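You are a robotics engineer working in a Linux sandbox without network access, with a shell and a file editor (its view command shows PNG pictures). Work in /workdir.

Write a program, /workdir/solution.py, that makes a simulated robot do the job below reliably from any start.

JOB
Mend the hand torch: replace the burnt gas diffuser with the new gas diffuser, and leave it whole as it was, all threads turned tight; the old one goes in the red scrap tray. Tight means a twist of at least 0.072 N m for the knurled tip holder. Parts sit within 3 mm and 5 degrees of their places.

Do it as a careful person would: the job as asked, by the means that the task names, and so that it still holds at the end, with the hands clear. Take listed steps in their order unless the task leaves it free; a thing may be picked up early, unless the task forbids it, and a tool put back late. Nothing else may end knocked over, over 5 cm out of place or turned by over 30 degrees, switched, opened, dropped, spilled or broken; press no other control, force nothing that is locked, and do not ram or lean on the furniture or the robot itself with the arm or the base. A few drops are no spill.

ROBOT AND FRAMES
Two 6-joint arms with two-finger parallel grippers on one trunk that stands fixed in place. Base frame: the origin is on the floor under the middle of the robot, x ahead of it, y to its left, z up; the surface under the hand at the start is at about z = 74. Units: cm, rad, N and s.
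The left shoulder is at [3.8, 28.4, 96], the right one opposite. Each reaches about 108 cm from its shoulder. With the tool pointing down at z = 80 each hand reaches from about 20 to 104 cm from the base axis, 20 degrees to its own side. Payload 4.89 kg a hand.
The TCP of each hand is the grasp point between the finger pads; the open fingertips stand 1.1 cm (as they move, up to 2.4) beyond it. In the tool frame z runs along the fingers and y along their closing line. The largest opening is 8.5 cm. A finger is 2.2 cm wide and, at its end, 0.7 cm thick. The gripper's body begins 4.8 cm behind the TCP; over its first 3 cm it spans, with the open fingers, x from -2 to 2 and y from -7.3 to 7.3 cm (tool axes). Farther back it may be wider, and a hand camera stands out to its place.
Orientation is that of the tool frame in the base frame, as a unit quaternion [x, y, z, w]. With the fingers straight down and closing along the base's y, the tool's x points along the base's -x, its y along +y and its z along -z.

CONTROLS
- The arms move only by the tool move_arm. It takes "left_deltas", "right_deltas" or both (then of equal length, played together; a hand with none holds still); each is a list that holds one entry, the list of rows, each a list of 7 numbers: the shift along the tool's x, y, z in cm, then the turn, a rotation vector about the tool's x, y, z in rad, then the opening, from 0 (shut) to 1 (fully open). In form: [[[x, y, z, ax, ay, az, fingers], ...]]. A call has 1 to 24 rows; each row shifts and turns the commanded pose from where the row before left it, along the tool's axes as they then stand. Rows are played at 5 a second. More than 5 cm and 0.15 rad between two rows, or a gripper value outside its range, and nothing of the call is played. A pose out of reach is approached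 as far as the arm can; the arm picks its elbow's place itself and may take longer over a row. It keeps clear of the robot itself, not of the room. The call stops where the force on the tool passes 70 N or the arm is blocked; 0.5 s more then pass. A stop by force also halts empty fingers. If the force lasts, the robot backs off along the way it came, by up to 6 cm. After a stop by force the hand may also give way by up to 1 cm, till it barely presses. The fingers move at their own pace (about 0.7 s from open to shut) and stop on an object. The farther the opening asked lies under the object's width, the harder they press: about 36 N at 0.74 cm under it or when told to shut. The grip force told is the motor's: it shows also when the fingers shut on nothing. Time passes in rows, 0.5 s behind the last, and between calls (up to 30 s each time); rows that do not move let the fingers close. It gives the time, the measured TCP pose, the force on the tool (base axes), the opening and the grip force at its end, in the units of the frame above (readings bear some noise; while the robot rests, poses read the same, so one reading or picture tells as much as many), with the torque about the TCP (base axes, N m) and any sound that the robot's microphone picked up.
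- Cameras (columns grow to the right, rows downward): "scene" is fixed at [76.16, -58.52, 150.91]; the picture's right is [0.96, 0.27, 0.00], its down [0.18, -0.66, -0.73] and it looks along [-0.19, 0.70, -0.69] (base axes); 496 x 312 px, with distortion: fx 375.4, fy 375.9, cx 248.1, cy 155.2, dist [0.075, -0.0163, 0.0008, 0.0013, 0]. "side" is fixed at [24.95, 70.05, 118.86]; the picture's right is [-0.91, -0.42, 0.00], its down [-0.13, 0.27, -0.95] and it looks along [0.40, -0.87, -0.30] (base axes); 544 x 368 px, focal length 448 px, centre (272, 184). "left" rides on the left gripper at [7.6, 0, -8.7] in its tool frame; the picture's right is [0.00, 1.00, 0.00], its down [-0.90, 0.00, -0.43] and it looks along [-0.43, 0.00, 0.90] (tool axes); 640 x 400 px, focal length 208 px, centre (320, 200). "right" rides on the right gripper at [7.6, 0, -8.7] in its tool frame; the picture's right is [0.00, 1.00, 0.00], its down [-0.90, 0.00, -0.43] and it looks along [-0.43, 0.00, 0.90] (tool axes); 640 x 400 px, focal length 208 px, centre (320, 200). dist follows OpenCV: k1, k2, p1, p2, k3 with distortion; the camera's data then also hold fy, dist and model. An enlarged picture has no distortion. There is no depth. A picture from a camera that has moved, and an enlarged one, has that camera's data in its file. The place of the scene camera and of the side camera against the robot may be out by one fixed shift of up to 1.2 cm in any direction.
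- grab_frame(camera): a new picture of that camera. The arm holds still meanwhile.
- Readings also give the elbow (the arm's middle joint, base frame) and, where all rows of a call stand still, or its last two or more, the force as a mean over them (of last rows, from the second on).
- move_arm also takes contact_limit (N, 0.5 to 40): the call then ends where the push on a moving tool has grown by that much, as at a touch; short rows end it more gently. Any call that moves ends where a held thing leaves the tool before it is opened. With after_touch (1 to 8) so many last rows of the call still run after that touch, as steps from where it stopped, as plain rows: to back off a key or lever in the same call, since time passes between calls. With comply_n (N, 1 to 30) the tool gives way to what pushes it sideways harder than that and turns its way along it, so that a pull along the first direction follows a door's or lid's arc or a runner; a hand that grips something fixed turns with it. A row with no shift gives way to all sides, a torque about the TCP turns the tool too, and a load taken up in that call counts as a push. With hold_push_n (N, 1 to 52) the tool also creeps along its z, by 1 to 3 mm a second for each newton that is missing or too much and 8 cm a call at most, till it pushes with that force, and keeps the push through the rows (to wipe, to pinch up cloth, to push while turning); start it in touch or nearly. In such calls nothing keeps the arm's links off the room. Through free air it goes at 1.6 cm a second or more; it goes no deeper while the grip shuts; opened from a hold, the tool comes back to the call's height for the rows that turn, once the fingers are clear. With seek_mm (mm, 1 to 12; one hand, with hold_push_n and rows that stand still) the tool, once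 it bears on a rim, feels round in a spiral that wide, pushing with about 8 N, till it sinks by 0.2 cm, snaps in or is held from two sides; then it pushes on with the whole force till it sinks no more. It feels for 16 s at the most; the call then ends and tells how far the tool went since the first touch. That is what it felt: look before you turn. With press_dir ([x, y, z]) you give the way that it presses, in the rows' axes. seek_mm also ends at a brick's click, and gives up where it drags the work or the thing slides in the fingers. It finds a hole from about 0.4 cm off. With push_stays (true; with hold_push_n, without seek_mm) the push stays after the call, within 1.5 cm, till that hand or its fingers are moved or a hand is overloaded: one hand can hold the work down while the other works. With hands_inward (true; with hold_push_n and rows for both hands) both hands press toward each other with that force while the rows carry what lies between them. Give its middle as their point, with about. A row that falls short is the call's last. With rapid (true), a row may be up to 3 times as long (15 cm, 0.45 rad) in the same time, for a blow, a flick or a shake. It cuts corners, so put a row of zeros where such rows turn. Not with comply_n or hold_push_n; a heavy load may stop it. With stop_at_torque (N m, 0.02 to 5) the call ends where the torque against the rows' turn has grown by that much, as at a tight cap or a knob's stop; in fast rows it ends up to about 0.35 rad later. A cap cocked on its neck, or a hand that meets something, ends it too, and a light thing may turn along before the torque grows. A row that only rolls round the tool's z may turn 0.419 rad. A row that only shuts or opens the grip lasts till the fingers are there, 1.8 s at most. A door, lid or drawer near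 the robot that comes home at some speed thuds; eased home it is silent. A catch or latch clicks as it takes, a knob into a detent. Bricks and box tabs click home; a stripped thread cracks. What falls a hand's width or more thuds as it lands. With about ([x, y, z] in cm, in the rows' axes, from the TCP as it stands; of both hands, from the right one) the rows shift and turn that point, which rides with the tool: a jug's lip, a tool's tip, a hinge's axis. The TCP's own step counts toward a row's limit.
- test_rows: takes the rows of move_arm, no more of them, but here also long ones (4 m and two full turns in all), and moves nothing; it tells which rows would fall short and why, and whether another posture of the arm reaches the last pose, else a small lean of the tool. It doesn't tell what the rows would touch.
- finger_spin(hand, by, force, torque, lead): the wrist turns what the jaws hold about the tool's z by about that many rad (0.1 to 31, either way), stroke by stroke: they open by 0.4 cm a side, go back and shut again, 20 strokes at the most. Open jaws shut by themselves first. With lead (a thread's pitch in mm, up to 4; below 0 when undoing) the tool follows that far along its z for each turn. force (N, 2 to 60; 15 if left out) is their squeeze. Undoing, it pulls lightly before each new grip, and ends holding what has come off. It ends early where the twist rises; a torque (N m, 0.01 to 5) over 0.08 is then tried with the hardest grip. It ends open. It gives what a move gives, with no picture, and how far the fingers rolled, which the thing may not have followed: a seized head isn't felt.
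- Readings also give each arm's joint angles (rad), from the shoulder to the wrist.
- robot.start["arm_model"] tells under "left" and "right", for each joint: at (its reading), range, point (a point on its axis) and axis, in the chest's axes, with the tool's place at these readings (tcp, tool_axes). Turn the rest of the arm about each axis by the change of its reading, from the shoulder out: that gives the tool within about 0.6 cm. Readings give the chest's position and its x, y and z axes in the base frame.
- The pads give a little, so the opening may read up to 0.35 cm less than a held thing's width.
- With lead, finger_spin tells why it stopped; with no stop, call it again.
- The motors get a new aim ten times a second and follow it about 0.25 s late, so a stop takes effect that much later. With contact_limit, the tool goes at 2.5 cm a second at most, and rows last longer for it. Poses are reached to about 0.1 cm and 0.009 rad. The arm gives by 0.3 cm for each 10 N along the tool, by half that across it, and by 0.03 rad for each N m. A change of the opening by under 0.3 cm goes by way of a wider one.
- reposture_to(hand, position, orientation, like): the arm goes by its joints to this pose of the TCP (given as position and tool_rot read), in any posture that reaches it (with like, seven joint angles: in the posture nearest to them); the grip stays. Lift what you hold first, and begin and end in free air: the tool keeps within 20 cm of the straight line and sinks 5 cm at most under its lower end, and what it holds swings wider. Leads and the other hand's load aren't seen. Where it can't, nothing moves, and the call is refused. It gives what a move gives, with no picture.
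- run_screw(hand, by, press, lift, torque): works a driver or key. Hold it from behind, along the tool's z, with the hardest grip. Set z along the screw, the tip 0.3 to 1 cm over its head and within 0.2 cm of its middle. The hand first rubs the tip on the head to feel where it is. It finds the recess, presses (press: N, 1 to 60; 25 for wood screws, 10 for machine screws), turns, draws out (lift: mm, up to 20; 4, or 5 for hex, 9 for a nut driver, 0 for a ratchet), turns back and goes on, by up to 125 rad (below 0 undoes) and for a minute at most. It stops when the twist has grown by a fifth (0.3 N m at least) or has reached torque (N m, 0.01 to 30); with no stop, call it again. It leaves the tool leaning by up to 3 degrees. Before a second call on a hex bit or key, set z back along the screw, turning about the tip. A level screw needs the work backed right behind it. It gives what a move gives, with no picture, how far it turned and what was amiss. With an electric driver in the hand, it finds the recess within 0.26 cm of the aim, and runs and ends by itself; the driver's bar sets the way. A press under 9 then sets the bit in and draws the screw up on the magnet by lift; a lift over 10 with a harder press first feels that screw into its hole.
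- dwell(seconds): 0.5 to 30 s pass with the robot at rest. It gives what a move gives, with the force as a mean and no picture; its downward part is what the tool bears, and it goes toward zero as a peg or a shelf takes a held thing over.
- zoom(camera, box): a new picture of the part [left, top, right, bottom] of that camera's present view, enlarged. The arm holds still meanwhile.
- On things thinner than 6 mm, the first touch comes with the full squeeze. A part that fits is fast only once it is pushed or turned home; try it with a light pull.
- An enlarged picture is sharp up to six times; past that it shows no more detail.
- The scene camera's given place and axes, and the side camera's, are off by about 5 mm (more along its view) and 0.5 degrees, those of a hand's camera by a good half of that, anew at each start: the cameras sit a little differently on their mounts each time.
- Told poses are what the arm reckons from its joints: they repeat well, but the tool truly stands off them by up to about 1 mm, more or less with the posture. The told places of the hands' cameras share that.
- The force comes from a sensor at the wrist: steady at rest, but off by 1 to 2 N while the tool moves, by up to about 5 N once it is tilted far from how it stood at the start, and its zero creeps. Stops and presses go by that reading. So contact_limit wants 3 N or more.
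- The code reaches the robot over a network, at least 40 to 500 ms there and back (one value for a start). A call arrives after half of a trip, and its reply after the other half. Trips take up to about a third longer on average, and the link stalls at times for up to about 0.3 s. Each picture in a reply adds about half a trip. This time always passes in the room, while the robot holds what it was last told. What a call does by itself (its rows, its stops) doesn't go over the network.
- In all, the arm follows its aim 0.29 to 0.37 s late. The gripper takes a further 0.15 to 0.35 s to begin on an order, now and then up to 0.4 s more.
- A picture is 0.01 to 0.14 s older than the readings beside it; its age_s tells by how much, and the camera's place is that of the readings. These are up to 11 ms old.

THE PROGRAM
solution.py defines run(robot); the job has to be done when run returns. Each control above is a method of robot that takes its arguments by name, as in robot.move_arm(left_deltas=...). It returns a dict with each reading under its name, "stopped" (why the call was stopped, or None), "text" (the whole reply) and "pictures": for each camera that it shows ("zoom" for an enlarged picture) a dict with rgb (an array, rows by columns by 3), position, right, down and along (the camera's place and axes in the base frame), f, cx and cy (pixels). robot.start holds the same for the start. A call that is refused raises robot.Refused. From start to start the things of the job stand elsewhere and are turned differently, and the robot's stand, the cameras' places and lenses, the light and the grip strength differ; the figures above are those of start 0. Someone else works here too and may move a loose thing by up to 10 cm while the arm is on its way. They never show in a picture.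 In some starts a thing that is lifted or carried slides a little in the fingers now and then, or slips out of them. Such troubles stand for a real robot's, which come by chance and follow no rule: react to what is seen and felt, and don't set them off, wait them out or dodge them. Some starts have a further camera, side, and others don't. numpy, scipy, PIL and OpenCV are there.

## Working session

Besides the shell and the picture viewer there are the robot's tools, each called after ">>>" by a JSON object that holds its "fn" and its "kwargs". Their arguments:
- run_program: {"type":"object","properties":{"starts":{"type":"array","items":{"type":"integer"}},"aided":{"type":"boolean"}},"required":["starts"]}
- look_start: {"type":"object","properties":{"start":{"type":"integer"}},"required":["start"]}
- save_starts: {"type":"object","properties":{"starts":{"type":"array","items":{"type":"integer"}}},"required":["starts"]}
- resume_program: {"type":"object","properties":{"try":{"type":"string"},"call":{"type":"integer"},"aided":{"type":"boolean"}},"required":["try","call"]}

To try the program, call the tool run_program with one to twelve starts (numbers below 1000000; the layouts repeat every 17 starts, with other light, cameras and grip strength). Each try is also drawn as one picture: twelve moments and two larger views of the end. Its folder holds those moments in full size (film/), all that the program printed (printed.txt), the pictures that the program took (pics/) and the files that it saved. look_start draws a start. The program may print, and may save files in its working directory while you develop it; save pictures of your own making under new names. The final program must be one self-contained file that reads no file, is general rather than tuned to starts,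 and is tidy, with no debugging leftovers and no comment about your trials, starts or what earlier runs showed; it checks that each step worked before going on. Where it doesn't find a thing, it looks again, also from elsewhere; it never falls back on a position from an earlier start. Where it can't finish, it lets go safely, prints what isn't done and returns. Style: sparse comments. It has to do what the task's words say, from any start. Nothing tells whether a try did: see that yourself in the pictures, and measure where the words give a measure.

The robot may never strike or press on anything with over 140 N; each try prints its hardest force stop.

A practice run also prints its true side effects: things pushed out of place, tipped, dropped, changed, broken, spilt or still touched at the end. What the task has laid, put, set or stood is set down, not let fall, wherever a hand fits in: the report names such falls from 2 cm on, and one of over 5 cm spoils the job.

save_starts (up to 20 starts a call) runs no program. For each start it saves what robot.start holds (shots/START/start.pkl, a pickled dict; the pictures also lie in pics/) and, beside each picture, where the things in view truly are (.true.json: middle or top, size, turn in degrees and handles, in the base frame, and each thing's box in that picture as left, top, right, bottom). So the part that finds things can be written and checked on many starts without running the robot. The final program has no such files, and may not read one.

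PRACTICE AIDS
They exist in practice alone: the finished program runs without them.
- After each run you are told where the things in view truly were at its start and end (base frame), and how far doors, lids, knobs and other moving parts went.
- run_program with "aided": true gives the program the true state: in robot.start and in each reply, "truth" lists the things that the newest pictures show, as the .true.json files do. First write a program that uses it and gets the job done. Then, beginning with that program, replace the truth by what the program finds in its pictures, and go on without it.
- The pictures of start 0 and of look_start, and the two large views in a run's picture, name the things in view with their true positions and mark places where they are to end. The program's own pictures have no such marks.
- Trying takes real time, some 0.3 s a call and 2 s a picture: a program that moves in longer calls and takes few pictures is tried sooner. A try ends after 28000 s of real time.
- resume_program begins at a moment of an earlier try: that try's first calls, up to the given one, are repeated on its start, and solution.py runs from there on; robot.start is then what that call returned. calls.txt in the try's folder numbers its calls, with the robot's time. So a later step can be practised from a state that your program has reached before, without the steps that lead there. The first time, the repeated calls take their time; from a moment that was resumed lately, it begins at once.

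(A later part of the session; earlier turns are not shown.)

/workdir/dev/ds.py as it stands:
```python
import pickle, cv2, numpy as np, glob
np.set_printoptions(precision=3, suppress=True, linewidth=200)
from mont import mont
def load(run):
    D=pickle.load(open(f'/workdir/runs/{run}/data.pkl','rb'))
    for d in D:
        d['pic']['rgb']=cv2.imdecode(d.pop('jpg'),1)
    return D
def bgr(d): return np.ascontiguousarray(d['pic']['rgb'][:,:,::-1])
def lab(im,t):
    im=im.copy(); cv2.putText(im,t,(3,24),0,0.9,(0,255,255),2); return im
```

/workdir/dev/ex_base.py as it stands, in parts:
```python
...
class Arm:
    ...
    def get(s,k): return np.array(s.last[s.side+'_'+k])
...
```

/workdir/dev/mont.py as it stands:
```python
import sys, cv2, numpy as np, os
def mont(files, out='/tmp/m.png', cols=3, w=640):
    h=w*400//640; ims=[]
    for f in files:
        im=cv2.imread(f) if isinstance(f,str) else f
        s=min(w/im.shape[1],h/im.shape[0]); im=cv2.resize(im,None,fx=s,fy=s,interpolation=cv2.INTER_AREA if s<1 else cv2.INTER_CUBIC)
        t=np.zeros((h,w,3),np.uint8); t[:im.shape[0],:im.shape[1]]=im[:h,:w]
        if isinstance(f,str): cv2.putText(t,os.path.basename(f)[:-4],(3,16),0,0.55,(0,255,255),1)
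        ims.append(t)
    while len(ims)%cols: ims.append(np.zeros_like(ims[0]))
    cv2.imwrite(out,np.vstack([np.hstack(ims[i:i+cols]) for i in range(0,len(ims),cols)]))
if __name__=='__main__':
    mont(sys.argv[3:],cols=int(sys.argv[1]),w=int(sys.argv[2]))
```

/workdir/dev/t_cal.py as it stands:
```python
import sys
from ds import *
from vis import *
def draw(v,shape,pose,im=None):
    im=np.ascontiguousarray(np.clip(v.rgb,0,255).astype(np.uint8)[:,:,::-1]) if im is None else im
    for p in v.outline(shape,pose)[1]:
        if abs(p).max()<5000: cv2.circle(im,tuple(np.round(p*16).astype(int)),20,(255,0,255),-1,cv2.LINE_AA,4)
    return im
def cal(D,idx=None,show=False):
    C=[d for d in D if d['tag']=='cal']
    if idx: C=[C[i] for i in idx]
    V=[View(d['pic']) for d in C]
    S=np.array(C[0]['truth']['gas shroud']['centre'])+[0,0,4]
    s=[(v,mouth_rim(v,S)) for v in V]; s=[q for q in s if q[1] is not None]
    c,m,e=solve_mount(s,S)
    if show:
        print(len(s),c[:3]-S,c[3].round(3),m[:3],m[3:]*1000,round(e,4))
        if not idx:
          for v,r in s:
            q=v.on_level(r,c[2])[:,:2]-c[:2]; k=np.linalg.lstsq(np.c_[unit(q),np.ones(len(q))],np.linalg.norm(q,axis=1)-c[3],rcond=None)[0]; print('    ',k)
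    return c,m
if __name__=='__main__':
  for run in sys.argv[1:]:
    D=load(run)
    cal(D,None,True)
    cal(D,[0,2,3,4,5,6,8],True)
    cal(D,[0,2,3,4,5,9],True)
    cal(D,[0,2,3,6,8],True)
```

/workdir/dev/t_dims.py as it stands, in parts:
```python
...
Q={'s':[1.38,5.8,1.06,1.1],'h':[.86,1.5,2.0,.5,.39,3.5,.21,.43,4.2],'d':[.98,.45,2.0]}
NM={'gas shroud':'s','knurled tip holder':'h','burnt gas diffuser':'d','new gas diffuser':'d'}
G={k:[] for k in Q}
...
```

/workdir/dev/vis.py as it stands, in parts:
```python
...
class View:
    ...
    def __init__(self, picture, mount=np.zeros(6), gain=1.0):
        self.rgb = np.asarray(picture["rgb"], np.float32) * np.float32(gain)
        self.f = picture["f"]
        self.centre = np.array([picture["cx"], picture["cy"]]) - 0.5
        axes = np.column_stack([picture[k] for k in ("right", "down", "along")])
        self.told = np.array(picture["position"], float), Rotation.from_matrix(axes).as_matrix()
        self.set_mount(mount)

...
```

View /tmp/m.png

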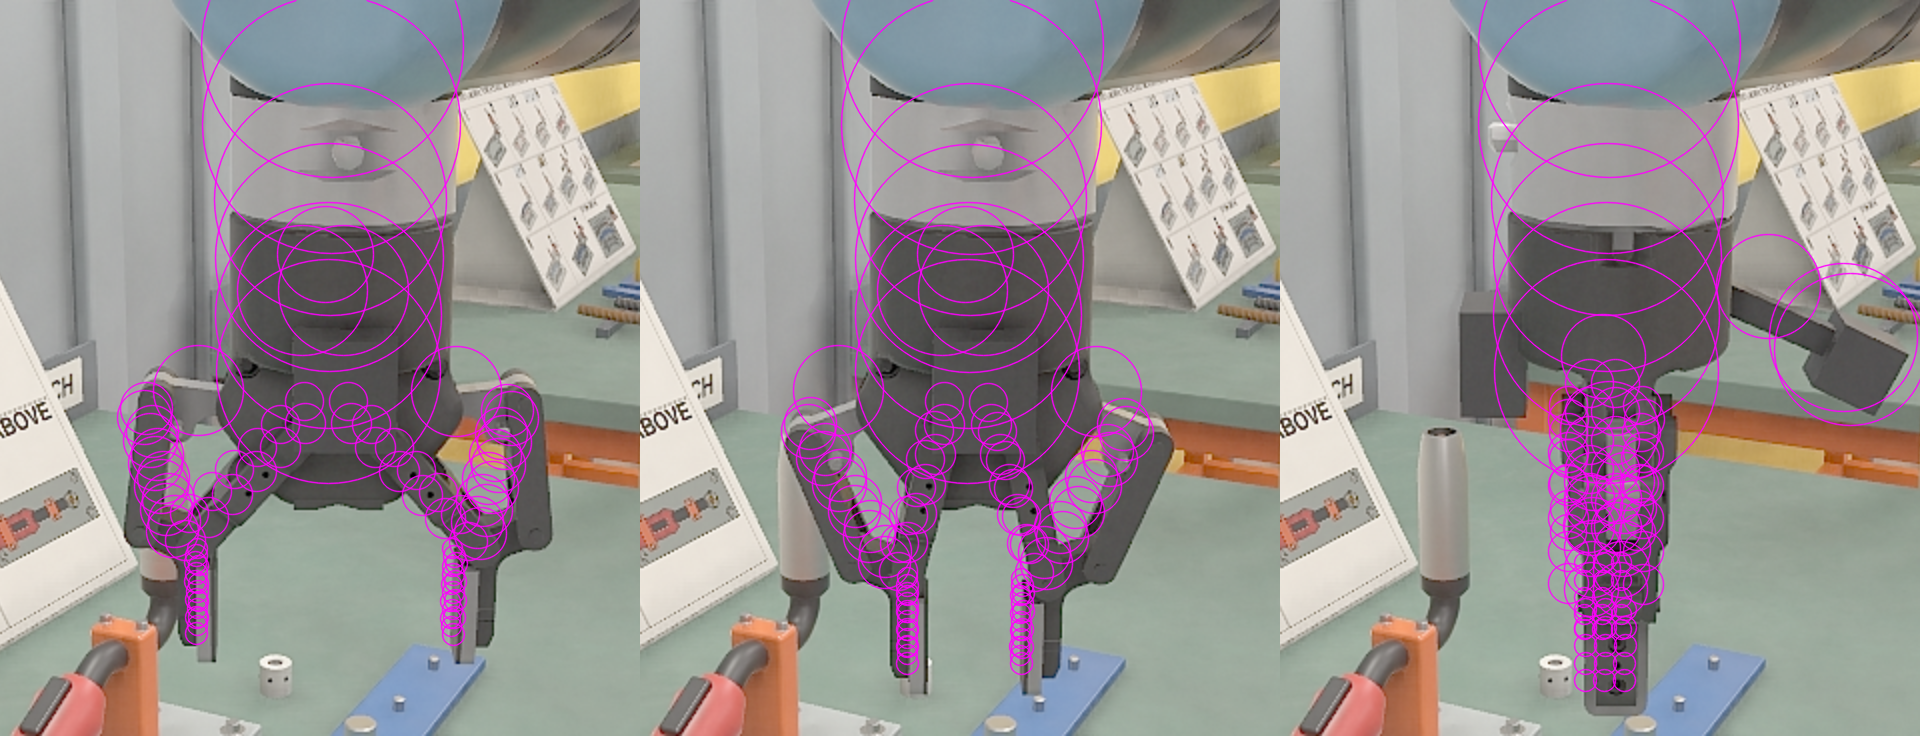

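```bash
cd /workdir; python3 - <<'E'
import cv2,numpy as np,json,sys
sys.path.insert(0,'dev')
from mont import mont
ims=[]
for i in range(17):
    im=cv2.imread(f'shots/{i}/pics/000_right.png'); im=im[40:300,224:640].copy(); cv2.putText(im,str(i),(3,24),0,0.9,(0,255,255),2); ims.append(im)
    T={}
    for c in ('scene','left','right','side'):
        try:
            for t in json.load(open(f'shots/{i}/pics/000_{c}.true.json'))['things']: T[t['name']]=t
        except FileNotFoundError: pass
    print(i,T['gas shroud']['centre'],T['new gas diffuser']['centre'],T['new gas diffuser']['tilt'],T['new gas diffuser']['yaw'],[(v.get('top'),v['yaw']) for k,v in T.items() if 'red' in k],[k for k in T])
mont(ims,cols=4,w=480)
E
```

```text
0 [65.5, 0.0, 89.2] [63.3, -9.5, 75.0] 0 -172.0 [([53.7, 12.0, 74.4], -90.0)] ['new gas diffuser', 'gas shroud', 'red scrap tray', 'scrap tray']
1 [60.5, -5.0, 89.2] [65.5, -1.0, 75.0] 0 8.0 [([48.7, 7.0, 74.4], -90.0)] ['new gas diffuser', 'gas shroud', 'red scrap tray', 'leaflet']
2 [70.5, -5.0, 89.2] [65.0, -10.9, 75.0] 0 -100.0 [([58.7, 7.0, 74.4], -90.0)] ['new gas diffuser', 'gas shroud', 'red scrap tray', 'scrap tray']
3 [70.5, -5.0, 89.2] [71.7, -10.8, 74.9] 90 -179.0 [([58.7, 7.0, 74.4], -90.0)] ['new gas diffuser', 'gas shroud', 'red scrap tray', 'scrap tray']
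4 [60.5, 0.0, 89.2] [57.5, -6.1, 75.0] 0 -170.0 [([41.5, -12.7, 74.4], 91.0)] ['new gas diffuser', 'gas shroud', 'red scrap tray']
5 [65.5, -5.0, 89.2] [67.6, -15.2, 75.0] 0 -165.0 [([53.7, 7.0, 74.4], -90.0)] ['new gas diffuser', 'gas shroud', 'red scrap tray', 'scrap tray']
6 [70.5, -5.0, 89.2] [78.8, -1.4, 75.0] 0 164.0 [([58.7, 7.0, 74.4], -90.0)] ['new gas diffuser', 'gas shroud', 'red scrap tray']
7 [75.5, 0.0, 89.2] [63.9, -13.6, 75.8] 0 28.0 [([63.7, 12.0, 74.4], -90.0)] ['new gas diffuser', 'gas shroud', 'red scrap tray', 'scrap tray']
8 [70.5, 0.0, 89.2] [80.6, -13.4, 75.0] 0 -159.0 [([58.7, 12.0, 74.4], -90.0)] ['new gas diffuser', 'gas shroud', 'red scrap tray', 'scrap tray']
9 [60.5, 0.0, 89.2] [48.1, -23.1, 75.0] 0 2.0 [([48.7, 12.0, 74.4], -90.0)] ['new gas diffuser', 'gas shroud', 'red scrap tray', 'scrap tray', 'leaflet']
10 [65.5, -5.0, 89.2] [45.0, -0.8, 75.0] 0 -167.0 [([53.7, 7.0, 74.4], -90.0)] ['new gas diffuser', 'gas shroud', 'red scrap tray', 'leaflet']
11 [75.5, 0.0, 89.2] [60.0, -15.9, 75.0] 0 90.0 [([63.7, 12.0, 74.4], -90.0)] ['new gas diffuser', 'gas shroud', 'red scrap tray', 'scrap tray']
12 [75.5, 0.0, 89.2] [76.9, -7.2, 75.0] 0 116.0 [([63.7, 12.0, 74.4], -90.0)] ['new gas diffuser', 'gas shroud', 'red scrap tray', 'scrap tray']
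13 [65.5, -5.0, 89.2] [54.0, -11.5, 75.8] 0 93.0 [([53.7, 7.0, 74.4], -90.0)] ['new gas diffuser', 'gas shroud', 'red scrap tray', 'scrap tray', 'leaflet']
14 [60.5, -5.0, 89.2] [69.7, -6.4, 75.0] 0 33.0 [([48.7, 7.0, 74.4], -90.0)] ['new gas diffuser', 'gas shroud', 'red scrap tray']
15 [65.5, -10.0, 89.2] [48.3, -38.0, 75.0] 0 174.0 [([53.7, 2.0, 74.4], -90.0)] ['new gas diffuser', 'gas shroud', 'red scrap tray', 'scrap tray']
16 [60.5, 0.0, 89.2] [39.4, -14.0, 75.0] 0 -146.0 [([48.7, 12.0, 74.4], -90.0)] ['new gas diffuser', 'gas shroud', 'red scrap tray']
```

View /tmp/m.png

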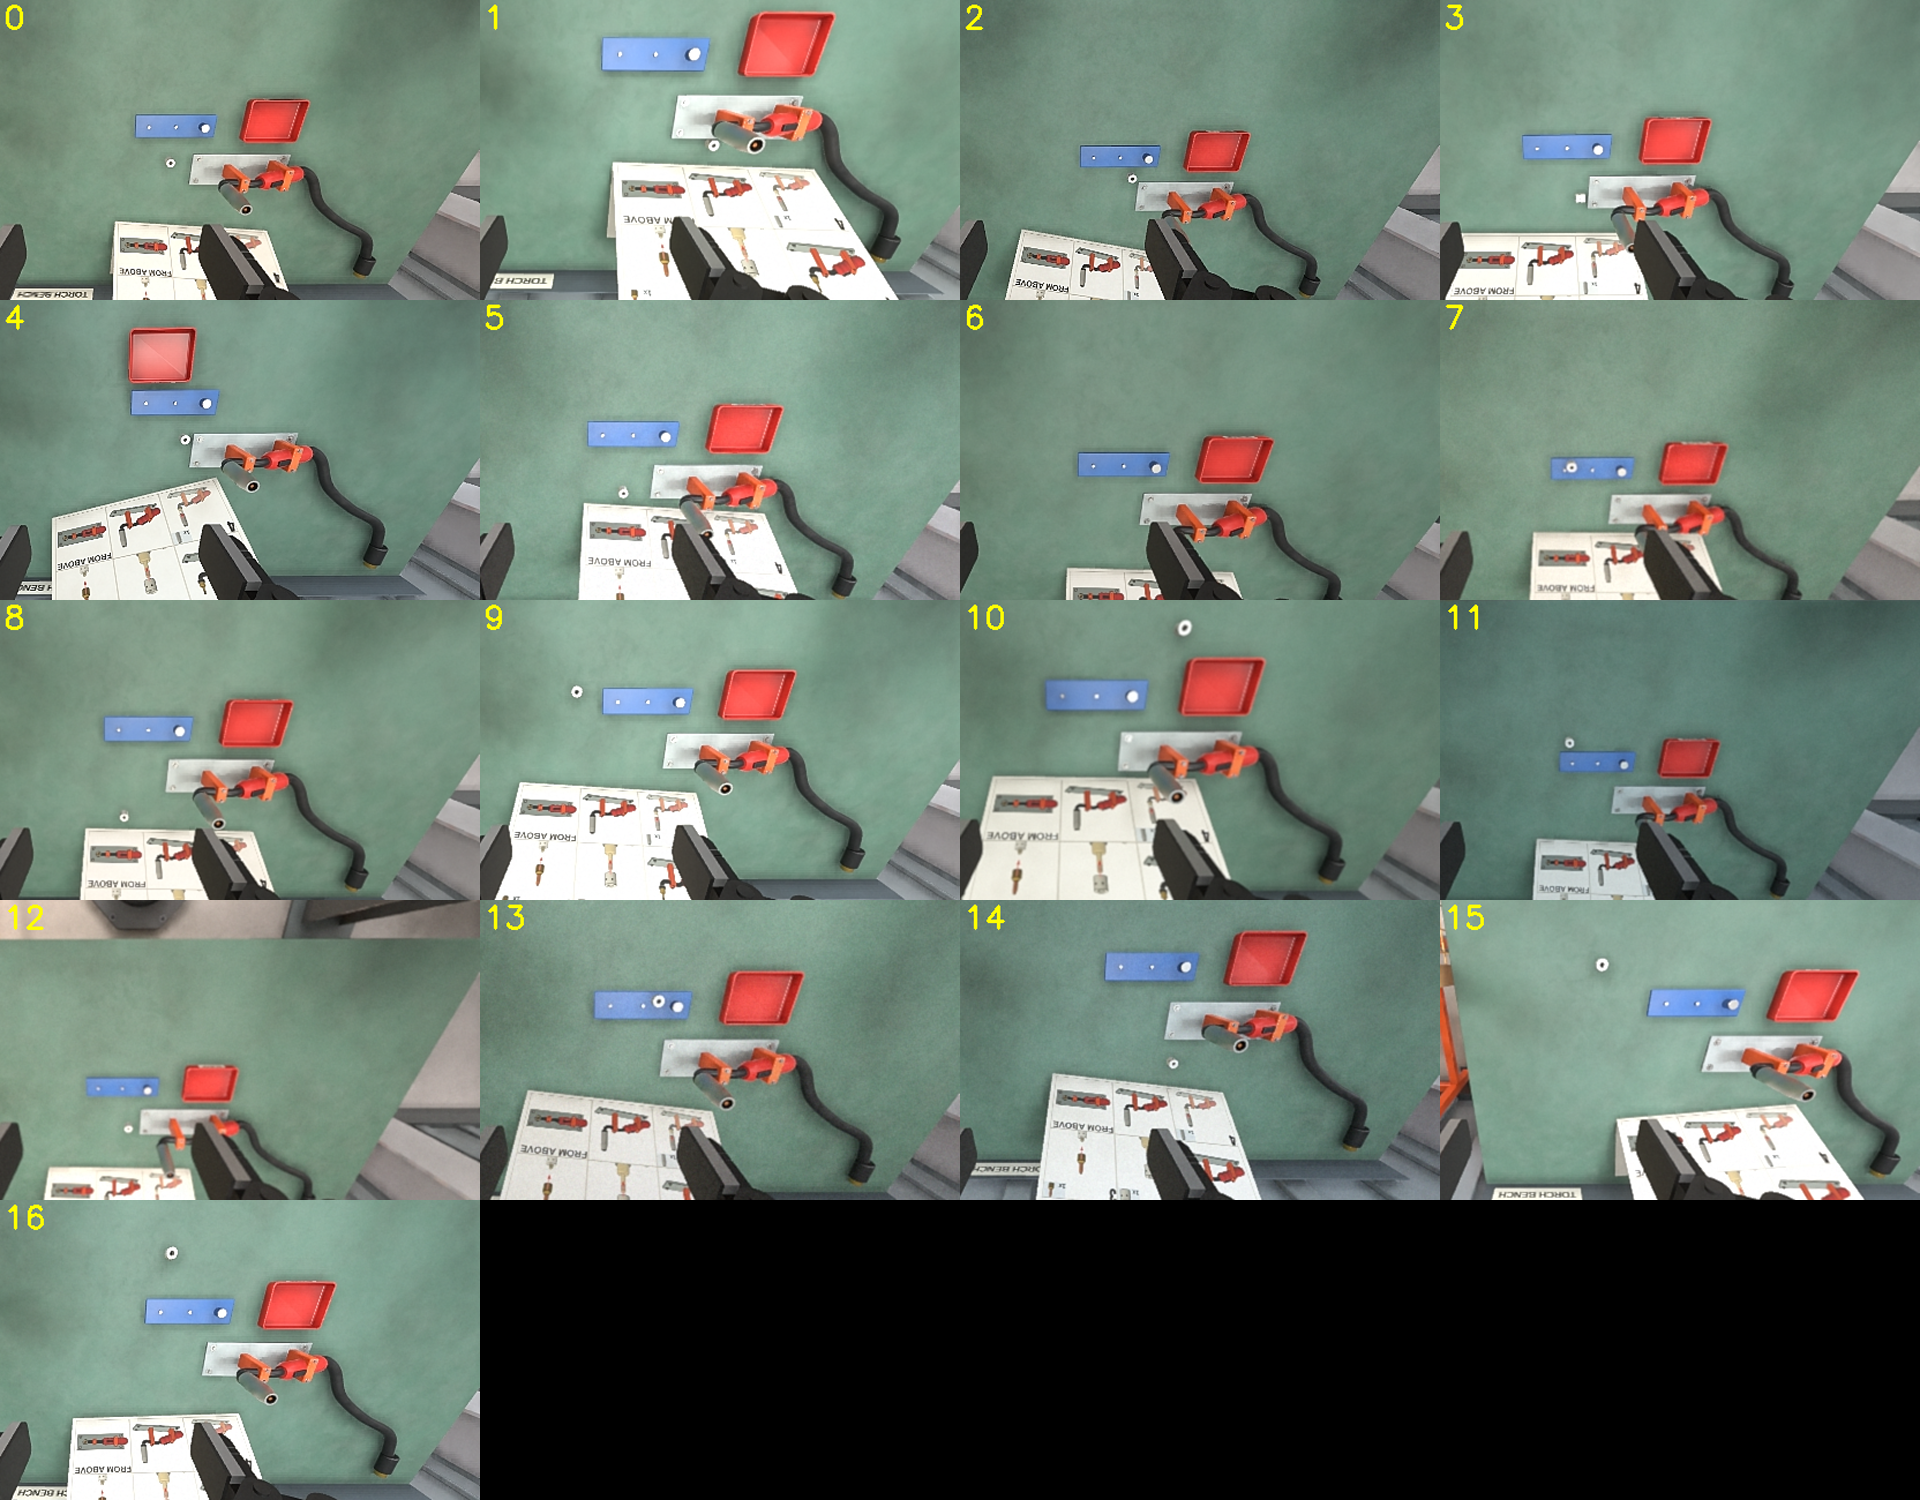

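```bash
cd /workdir/dev; python3 - <<'E'
from ds import *
ims=[]
for run in ('010_start3','010_start1'):
    D=load(run)
    for d in D:
        if d['tag']=='rest' and 'new' in d['part'] and run.endswith('3'):
            im=bgr(d); ims.append(cv2.resize(im[100:300,160:480],(640,400),interpolation=cv2.INTER_CUBIC))
    for d in D:
        if d['tag']=='hand' and run.endswith('3') or d['tag']=='torch' and run.endswith('3'): ims.append(lab(bgr(d),d['tag']))
mont(ims[:16],cols=4,w=480)
E
cat ../shots/1/pics/*.true.json | python3 -c "
import sys,re
print(re.findall(r'\{\"name\": \"leaflet[^}]*\}',sys.stdin.read()))"; for i in 9 10 13; do cat ../shots/$i/pics/*.true.json | grep -o '{"name": "leaflet[^}]*}' | head -1; done
```

```text
['{"name": "leaflet", "centre": [79.8, 0.4, 87.3], "size": [42.0, 19.3, 26.5], "yaw": -92.0, "tilt": 0, "foot_top_z": [74.0, 100.5], "box": [73, 188, 305, 318]}', '{"name": "leaflet", "centre": [79.8, 0.4, 87.3], "size": [42.0, 19.3, 26.5], "yaw": -92.0, "tilt": 0, "foot_top_z": [74.0, 100.5], "box": [334, 181, 609, 335]}', '{"name": "leaflet", "centre": [79.8, 0.4, 87.3], "size": [42.0, 19.3, 26.5], "yaw": -92.0, "tilt": 0, "foot_top_z": [74.0, 100.5], "box": [87, 50, 264, 226]}', '{"name": "leaflet", "centre": [79.8, 0.4, 87.3], "size": [42.0, 19.3, 26.5], "yaw": -92.0, "tilt": 0, "foot_top_z": [74.0, 100.5], "box": [67, 125, 220, 298]}']
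{"name": "leaflet", "centre": [79.1, -16.7, 87.3], "size": [42.0, 19.3, 26.5], "yaw": -94.0, "tilt": 0, "foot_top_z": [74.0, 100.5], "box": [0, 203, 267, 354]}
{"name": "leaflet", "centre": [80.7, -13.9, 87.3], "size": [42.0, 19.3, 26.5], "yaw": -91.0, "tilt": 0, "foot_top_z": [74.0, 100.5], "box": [3, 193, 262, 324]}
{"name": "leaflet", "centre": [85.1, -17.8, 87.3], "size": [42.0, 19.3, 26.5], "yaw": -97.0, "tilt": 0, "foot_top_z": [74.0, 100.5], "box": [0, 208, 264, 383]}
```

View /tmp/m.png

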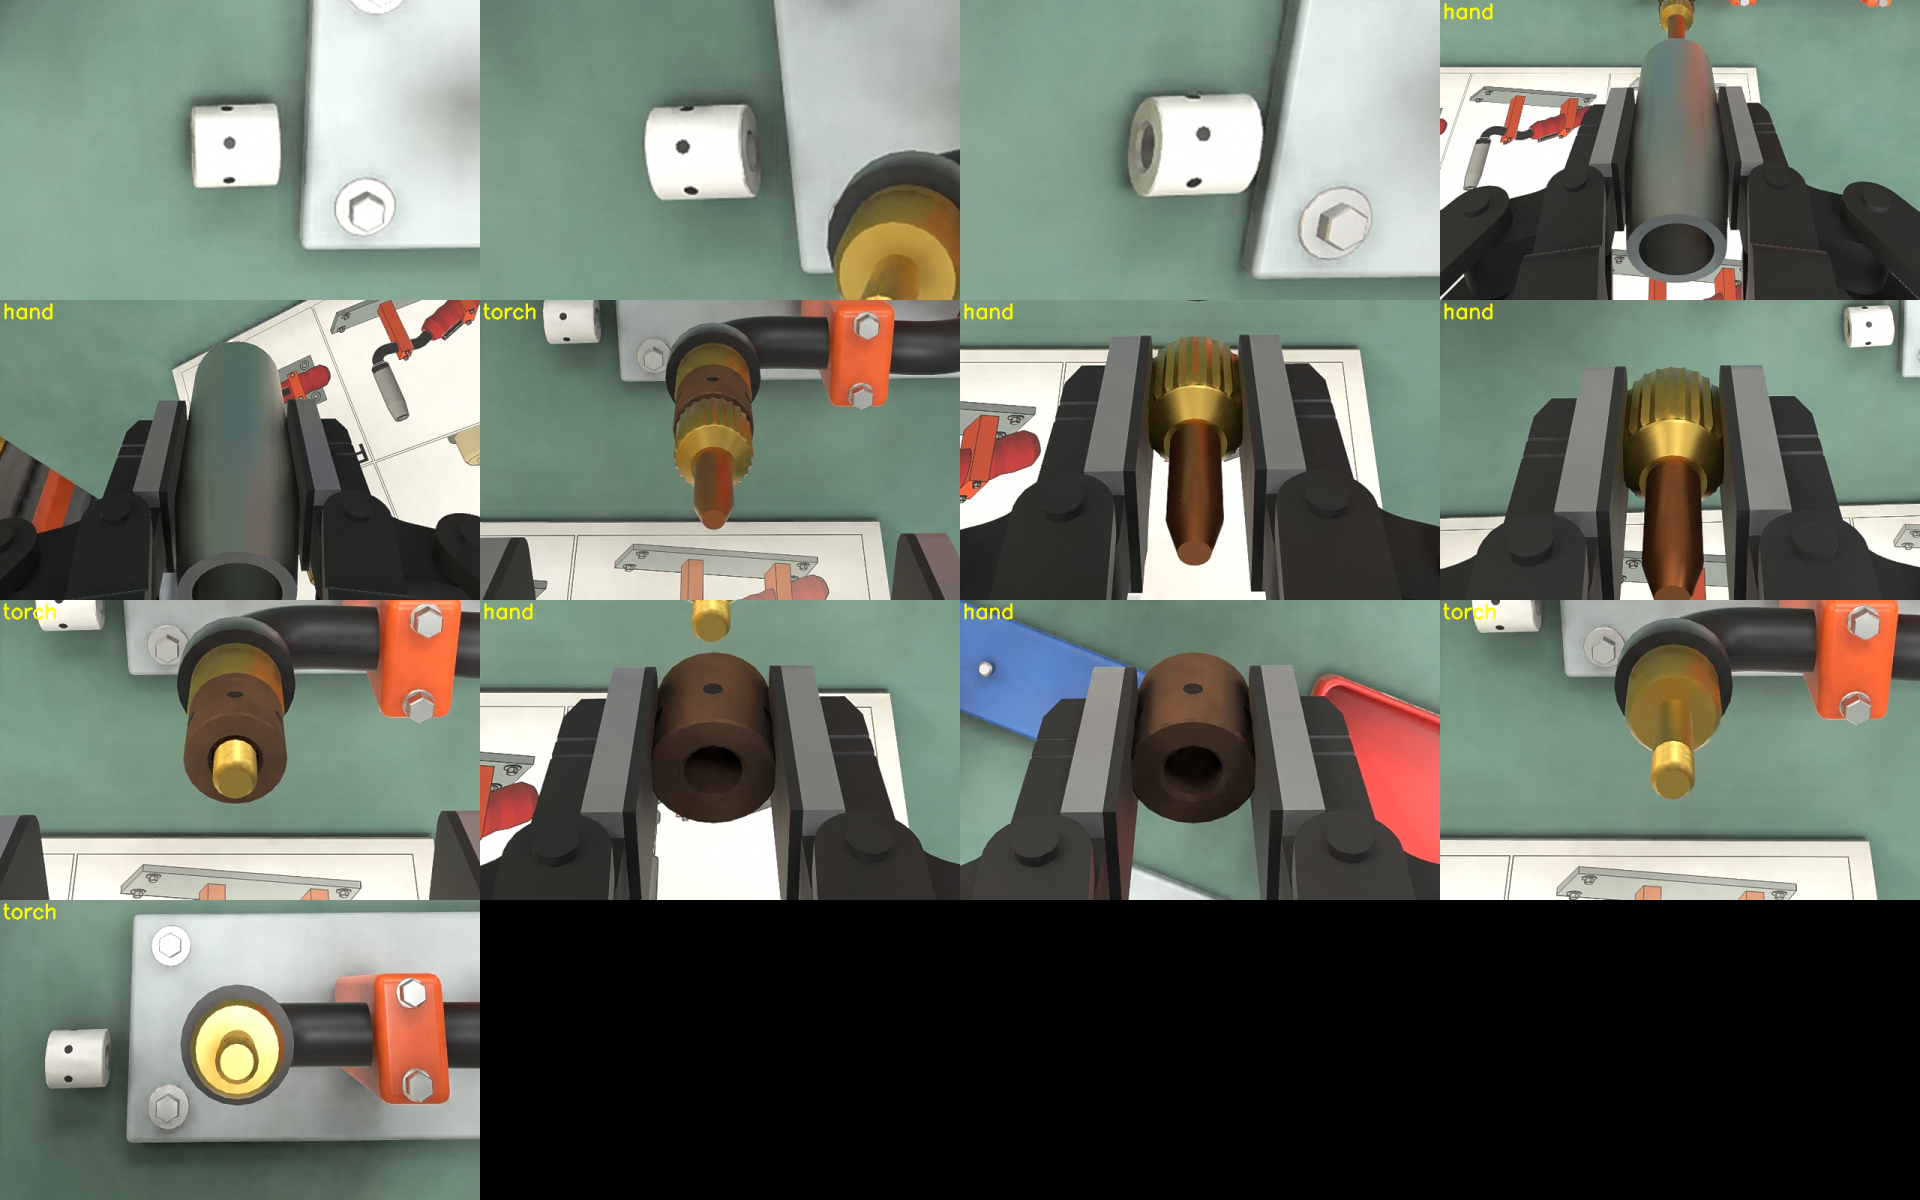

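```bash
mkdir -p /workdir/dev/src; cd /workdir/dev; cat > src/a_parts.py <<'E'
"""Replace the gas diffuser of a hand torch. Lengths are in cm, places in the base frame."""
from dataclasses import dataclass
from itertools import product

import cv2
import numpy as np
from scipy.optimize import least_squares
from scipy.spatial.transform import Rotation

UP = np.array([0.0, 0.0, 1.0])
BENCH_Z = 74.0


class Mishap(Exception):
    """A step went wrong and may be tried again."""


class GiveUp(Exception):
    """The job cannot be finished."""


def unit(v):
    return v / (np.linalg.norm(v, axis=-1, keepdims=True) + 1e-12)


def distance(a, b):
    return np.linalg.norm(np.subtract(a, b), axis=-1)


def turn(rotvec):
    return Rotation.from_rotvec(rotvec).as_matrix()


def heading(angle):
    return np.array([np.cos(angle), np.sin(angle), 0.0])


def frame_along(axis):
    x = unit(np.cross(np.eye(3)[np.argmin(np.abs(axis))], axis))
    return np.column_stack([x, np.cross(axis, x), axis])


def circle(radius, z=0.0, count=24):
    a = np.linspace(0, 2 * np.pi, count, endpoint=False)
    return np.column_stack([radius * np.cos(a), radius * np.sin(a), z + 0 * a])


# ---------------------------------------------------------------- the parts

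@dataclass
class Pose:
    """The middle of a part's foot and the direction from there to its top."""
    foot: np.ndarray
    axis: np.ndarray

    def at(self, h):
        return self.foot + np.multiply.outer(h, self.axis)

    @property
    def upright(self):
        return self.axis[2] > 0.97


@dataclass(eq=False)
class Part:
    """A turned part of the torch head."""
    name: str
    colour: str
    profile: list   # (height, radius) from the bore at the foot round to the top
    creases: tuple  # the corners of the profile that show as lines
    grip: tuple     # the heights between which the fingers take it
    width: float    # the opening that is read when it is held
    seat: float     # the height of its foot over the bench when it is fitted

    def __post_init__(self):
        self.length = self.profile[-1][0]
        self.radius = max(r for _, r in self.profile)

    def radius_at(self, h):
        return np.interp(h, *zip(*self.profile[1:-1]))

    def middle(self, pose):
        return pose.at(self.length / 2)

    def outline(self, eye):
        """Edge points and their tangents as seen from eye, in the part's own frame."""
        points, tangents = [], []
        steps = np.diff(self.profile, axis=0)
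        for index, (h, r) in enumerate(self.profile):
            rim = circle(r, h, int(14 + 26 * r))
            out = unit(rim * [1, 1, 0])
            facing = np.array([((dh * out - dr * UP) * (eye - rim)).sum(axis=1) > 0
                               for dh, dr in steps[max(index - 1, 0):index + 1]])
            shown = facing.any(axis=0) & ((index in self.creases) | ~facing.all(axis=0))
            points.append(rim[shown])
            tangents.append(np.cross(UP, out[shown]))
        reach, bearing = np.hypot(eye[0], eye[1]) + 1e-9, np.arctan2(eye[1], eye[0])
        for (h0, r0), (dh, dr) in zip(self.profile, steps):
            count, slope = int(dh / 0.15), dr / max(dh, 1e-6)
            graze = (r0 + slope * (eye[2] - h0)) / reach
            if count and abs(graze) < 1:
                h = (np.arange(count) + 0.5) / count * dh
                for side in (-1, 1):
                    out = heading(bearing + side * np.arccos(graze))
                    points.append(np.outer(r0 + slope * h, out) + np.outer(h0 + h, UP))
                    tangents.append(np.tile(unit(slope * out + UP), (count, 1)))
        points, tangents = np.vstack(points), np.vstack(tangents)
        rays = points + np.geomspace(0.08, 8, 16)[:, None, None] * unit(eye - points)
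        h, r = rays[..., 2], np.hypot(rays[..., 0], rays[..., 1])
        hidden = ((h > 0.01) & (h < self.length - 0.01) & (r < self.radius_at(h) - 0.02)).any(axis=0)
        return points[~hidden], tangents[~hidden]


SHROUD = Part("gas shroud", "steel", [(0, 1.14), (0, 1.36), (5.8, 1.36), (8, 1.05), (8, 0.785)],
              creases=(0, 1, 3, 4), grip=(2.9, 5.8), width=2.76, seat=11.2)
HOLDER = Part("tip holder", "brass",
              [(0, 0.43), (0, 0.84), (1.53, 0.84), (1.96, 0.48), (1.96, 0.39), (3.47, 0.39), (4.18, 0.22), (4.18, 0)],
              creases=(0, 1, 2, 6), grip=(0.25, 1.53), width=1.62, seat=14.8)
DIFFUSER = dict(profile=[(0, 0.45), (0, 0.92), (0.06, 0.98), (1.94, 0.98), (2, 0.92), (2, 0.45)],
                creases=(0, 5), grip=(0.35, 2.0), width=1.95, seat=12.8)
NEW = Part("new gas diffuser", "white", **DIFFUSER)
BURNT = Part("burnt gas diffuser", "brown", **DIFFUSER)
STUD_TOP = 15.7
MOUTH_HEIGHT = SHROUD.seat + SHROUD.length
MOUTH_RADIUS = SHROUD.profile[-1][1]
E
cat > src/b_view.py <<'E'


# ---------------------------------------------------------------- pictures

class View:
    """A picture with its camera; mount is a hand camera's offset from its told place."""

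    def __init__(self, picture, mount=np.zeros(6), gain=None):
        self.f = picture["f"]
        self.centre = np.array([picture["cx"], picture["cy"]]) - 0.5
        axes = np.column_stack([picture[k] for k in ("right", "down", "along")])
        self.told = np.array(picture["position"], float), Rotation.from_matrix(axes).as_matrix()
        self.set_mount(mount)
        raw = np.asarray(picture["rgb"], np.float32)
        self.gain = self.white_balance(raw) if gain is None else gain
        self.rgb = raw * np.float32(self.gain)
        self.tone = np.sqrt(self.rgb + 10)
        self.masks = {}

    def set_mount(self, mount):
        position, axes = self.told
        self.eye, self.axes = position + axes @ mount[:3], axes @ turn(mount[3:])

    def white_balance(self, raw):
        """The gain that gives the bench its usual green."""
        spots = np.stack(np.meshgrid(np.arange(40, 80), np.arange(-30, 25), [BENCH_Z]), axis=-1)
        r, g, b = colours = self.sample(raw, spots).reshape(-1, 3).T
        green = (g > 1.05 * r) & (g > 0.95 * b) & (g > 30)
        return [110, 140, 120] / np.median(colours[:, green], axis=1) if green.any() else np.ones(3)

    def mask(self, colour):
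        if not self.masks:
            smooth = cv2.GaussianBlur(self.rgb, (0, 0), 0.6)
            hue, sat, val = cv2.split(cv2.cvtColor(smooth / 255, cv2.COLOR_RGB2HSV))
            green = (2 * smooth[..., 1] > 1.12 * (smooth[..., 0] + smooth[..., 2])) & (hue > 90) & (hue < 180)
            self.masks = {name: mask.astype(np.float32) for name, mask in dict(
                bench=green & (val > 0.2),
                white=~green & (sat < 0.25) & (val > 0.6),
                steel=~green & (sat < 0.25) & (val > 0.35),
                red=((hue < 10) | (hue > 340)) & (sat > 0.25) & (val > 0.3),
                orange=(hue > 10) & (hue < 28) & (sat > 0.35) & (val > 0.55),
                brass=(hue > 15) & (hue < 70) & (sat > 0.3) & (val > 0.2),
                brown=(hue > 10) & (hue < 50) & (sat > 0.25) & (val > 0.12) & (val < 0.7),
                blue=(hue > 195) & (hue < 240) & (sat > 0.3) & (val > 0.3)).items()}
        return self.masks[colour]

    def project(self, points):
        local = (points - self.eye) @ self.axes
        return self.centre + self.f * local[..., :2] / np.maximum(local[..., 2:], 1e-3)

    def on_level(self, pixels, z):
        flat = (np.asarray(pixels, float) - self.centre) / self.f
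        rays = np.concatenate([flat, np.ones_like(flat[..., :1])], axis=-1) @ self.axes.T
        return self.eye + rays * (z - self.eye[2]) / np.minimum(rays[..., 2:], -1e-3)

    def sample(self, image, points):
        """The values of an image at points of the room; 0 outside the picture."""
        pixels = self.project(points).astype(np.float32)
        values = cv2.remap(image, pixels.reshape(len(pixels), -1, 2), None, cv2.INTER_LINEAR)
        return values.reshape(pixels.shape[:-1] + image.shape[2:])

    def px_per_cm(self, point):
        return self.f / max((point - self.eye) @ self.axes[:, 2], 1.0)

    def shows(self, pixels, margin=2):
        size = np.array(self.rgb.shape[1::-1])
        return ((pixels > margin) & (pixels < size - 1 - margin)).all(axis=-1)

    def outline(self, part, pose):
        """The part's edge points, their pixels and the normals there."""
        frame = frame_along(pose.axis)
        local, tangents = part.outline((self.eye - pose.foot) @ frame)
        points = pose.foot + local @ frame.T
        pixels = self.project(points)
        along = unit(self.project(points + 0.01 * tangents @ frame.T) - pixels)
        return points, pixels, along[:, ::-1] * [1, -1]

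    def edge_offsets(self, pixels, normals, reach):
        """The distance along each normal to the best edge nearby, and that edge's contrast."""
        span = int(np.ceil(reach)) + 3
        steps = np.arange(-span, span + 1.0)
        across = normals[:, ::-1] * [1, -1]
        grid = (pixels[:, None, None] + steps[:, None, None] * normals[:, None, None]
                + np.arange(-2.0, 3)[:, None] * across[:, None, None]).astype(np.float32)
        lines = cv2.remap(self.tone, grid.reshape(len(pixels), -1, 2), None, cv2.INTER_LINEAR,
                          borderMode=cv2.BORDER_REPLICATE).reshape(*grid.shape[:3], 3).mean(axis=2)
        slope = np.linalg.norm(2 * (lines[:, 3:-1] - lines[:, 1:-3]) + lines[:, 4:] - lines[:, :-4], axis=-1) / 6
        steps, mid = steps[3:-3], slope[:, 1:-1]
        peaks = (mid >= slope[:, :-2]) & (mid >= slope[:, 2:])
        best = np.argmax(peaks * mid / (mid + 1.0) * np.exp(-(steps / reach) ** 2), axis=1)
        rows = np.arange(len(pixels))
        before, peak, after = (slope[rows, best + k] for k in range(3))
        fine = 0.5 * (before - after) / np.minimum(before - 2 * peak + after, -1e-6)
        return steps[best] + np.clip(fine, -0.5, 0.5), peak * peaks[rows, best]


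def find_edges(view, part, pose, reach_cm):
    """The part's edge points with the pixels found for them, normals, weights and pixels per cm."""
    points, pixels, normals = view.outline(part, pose)
    scale = view.px_per_cm(part.middle(pose))
    offsets, contrast = view.edge_offsets(pixels, normals, max(reach_cm * scale, 2.0))
    weights = view.shows(pixels) * contrast ** 2 / (contrast ** 2 + 0.25 ** 2)
    return points, pixels + offsets[:, None] * normals, normals, weights, scale


def edge_support(view, part, pose):
    """The share of the part's outline that lies on edges of the picture."""
    points, pixels, normals, weights, scale = find_edges(view, part, pose, 0.08)
    miss = ((view.project(points) - pixels) * normals).sum(axis=1) / max(0.05 * scale, 1.2)
    return float(np.mean(weights * np.exp(-miss ** 2)))


def fit_edges(views, part, start, shifts, swings, reaches=(0.3, 0.2, 0.12, 0.08, 0.06)):
    """Fit a pose to the edges. It may move by multiples of the vectors in shifts and swings."""
    shifts, swings = np.reshape(shifts, (-1, 3)), np.reshape(swings, (-1, 3))

    def model(x):
        axis = turn(x[len(shifts):] @ swings) @ start.axis
        return Pose(part.middle(start) + x[:len(shifts)] @ shifts - part.length / 2 * axis, axis)

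    def residuals(x):
        moved = model(x)
        swing = turn(np.cross(pose.axis, moved.axis))
        misses = []
        for view, (points, pixels, normals, weights, scale) in zip(views, found):
            shown = view.project(moved.foot + (points - pose.foot) @ swing.T)
            miss = ((shown - pixels) * normals).sum(axis=1) / scale / (reach / 3)
            misses.append(np.sqrt(weights * np.log1p(miss ** 2)) * np.sign(miss))
        return np.concatenate(misses + [x])

    best = np.zeros(len(shifts) + len(swings))
    for reach in reaches:
        pose = model(best)
        found = [find_edges(view, part, pose, reach) for view in views]
        best = least_squares(residuals, best, max_nfev=8).x
    return model(best)
E
cat > lib.py <<'E'
import glob, os
for _f in sorted(glob.glob(os.path.join(os.path.dirname(os.path.abspath(__file__)),'src','*.py'))):
    exec(compile(open(_f).read(), _f, 'exec'), globals())
def draw(v,part,pose,im=None,col=(255,0,255)):
    im=np.ascontiguousarray(np.clip(v.rgb,0,255).astype(np.uint8)[:,:,::-1]) if im is None else im
    for p in v.outline(part,pose)[1]:
        if abs(p).max()<5000: cv2.circle(im,tuple(np.round(p*16).astype(int)),20,col,-1,cv2.LINE_AA,4)
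    return im
PARTS={'gas shroud':SHROUD,'knurled tip holder':HOLDER,'burnt gas diffuser':BURNT,'new gas diffuser':NEW}
E
cat > t_holes.py <<'E'
from ds import *
from lib import *
import t_cal
ims=[]
for run in ('010_start3','010_start1'):
    D=load(run); c,m=t_cal.cal(D); g=View(D[0]['pic']).gain; print(g)
    for name in ('new gas diffuser','burnt gas diffuser'):
        part=PARTS[name]
        if 'new' in name:
            T=[d for d in D if d['tag']=='rest' and d['part']==name]; t=T[-1]['truth'][name]; C=np.array(t['centre']); ax=UP if t['tilt']==0 else np.array([0,1.,0])
            V=[View(d['pic'],m,g) for d in T]; p=fit_edges(V,part,Pose(C-ax,ax),.5*np.eye(3),.1*frame_along(ax).T[:2])
        else:
            V=[View(d['pic'],m,g) for d in D if d['tag']=='torch' and d['state']==2]; p=Pose(c[:3]-[0,0,6.4],UP); p=fit_edges(V,part,p,.1*np.eye(3),[])
        print(run,name,p,[edge_support(v,part,p) for v in V])
        for v in V:
            fr=frame_along(p.axis); hs=np.arange(0,2.001,.01)
            P=np.array([p.foot+circle(.98,h,600)@fr.T for h in hs[::-1]])
            im=v.sample(v.rgb,P); vis=((P-p.at(hs[::-1])[:,None])*unit(v.eye-P)).sum(-1)>.1
            im=np.clip(im*vis[...,None],0,255).astype(np.uint8)[:,:,::-1].copy()
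            for h in (.5,1,1.5): cv2.line(im,(0,int(200-h*100)),(600,int(200-h*100)),(0,255,255),1)
            ims.append(lab(im,run[-1]+name[:3])); 
mont(ims,cols=3,w=600)
E
python3 t_holes.py
```

```text
[0.857 0.886 0.854]
010_start3 new gas diffuser Pose(foot=array([ 71.641, -11.923,  74.95 ]), axis=array([-0.029,  1.   ,  0.004])) [0.8642101138947603, 0.7788948644273236, 0.700724043907309]
010_start3 burnt gas diffuser Pose(foot=array([70.504, -5.112, 86.742]), axis=array([0., 0., 1.])) [0.8504854740754826]
[0.82  0.844 0.82 ]
010_start1 new gas diffuser Pose(foot=array([65.465, -0.847, 74.081]), axis=array([-0.012, -0.01 ,  1.   ])) [0.41009573807450084, 0.7876698844170352, 0.7520592201562303]
010_start1 burnt gas diffuser Pose(foot=array([60.496, -4.956, 86.8  ]), axis=array([0., 0., 1.])) [0.828131458925996]
```

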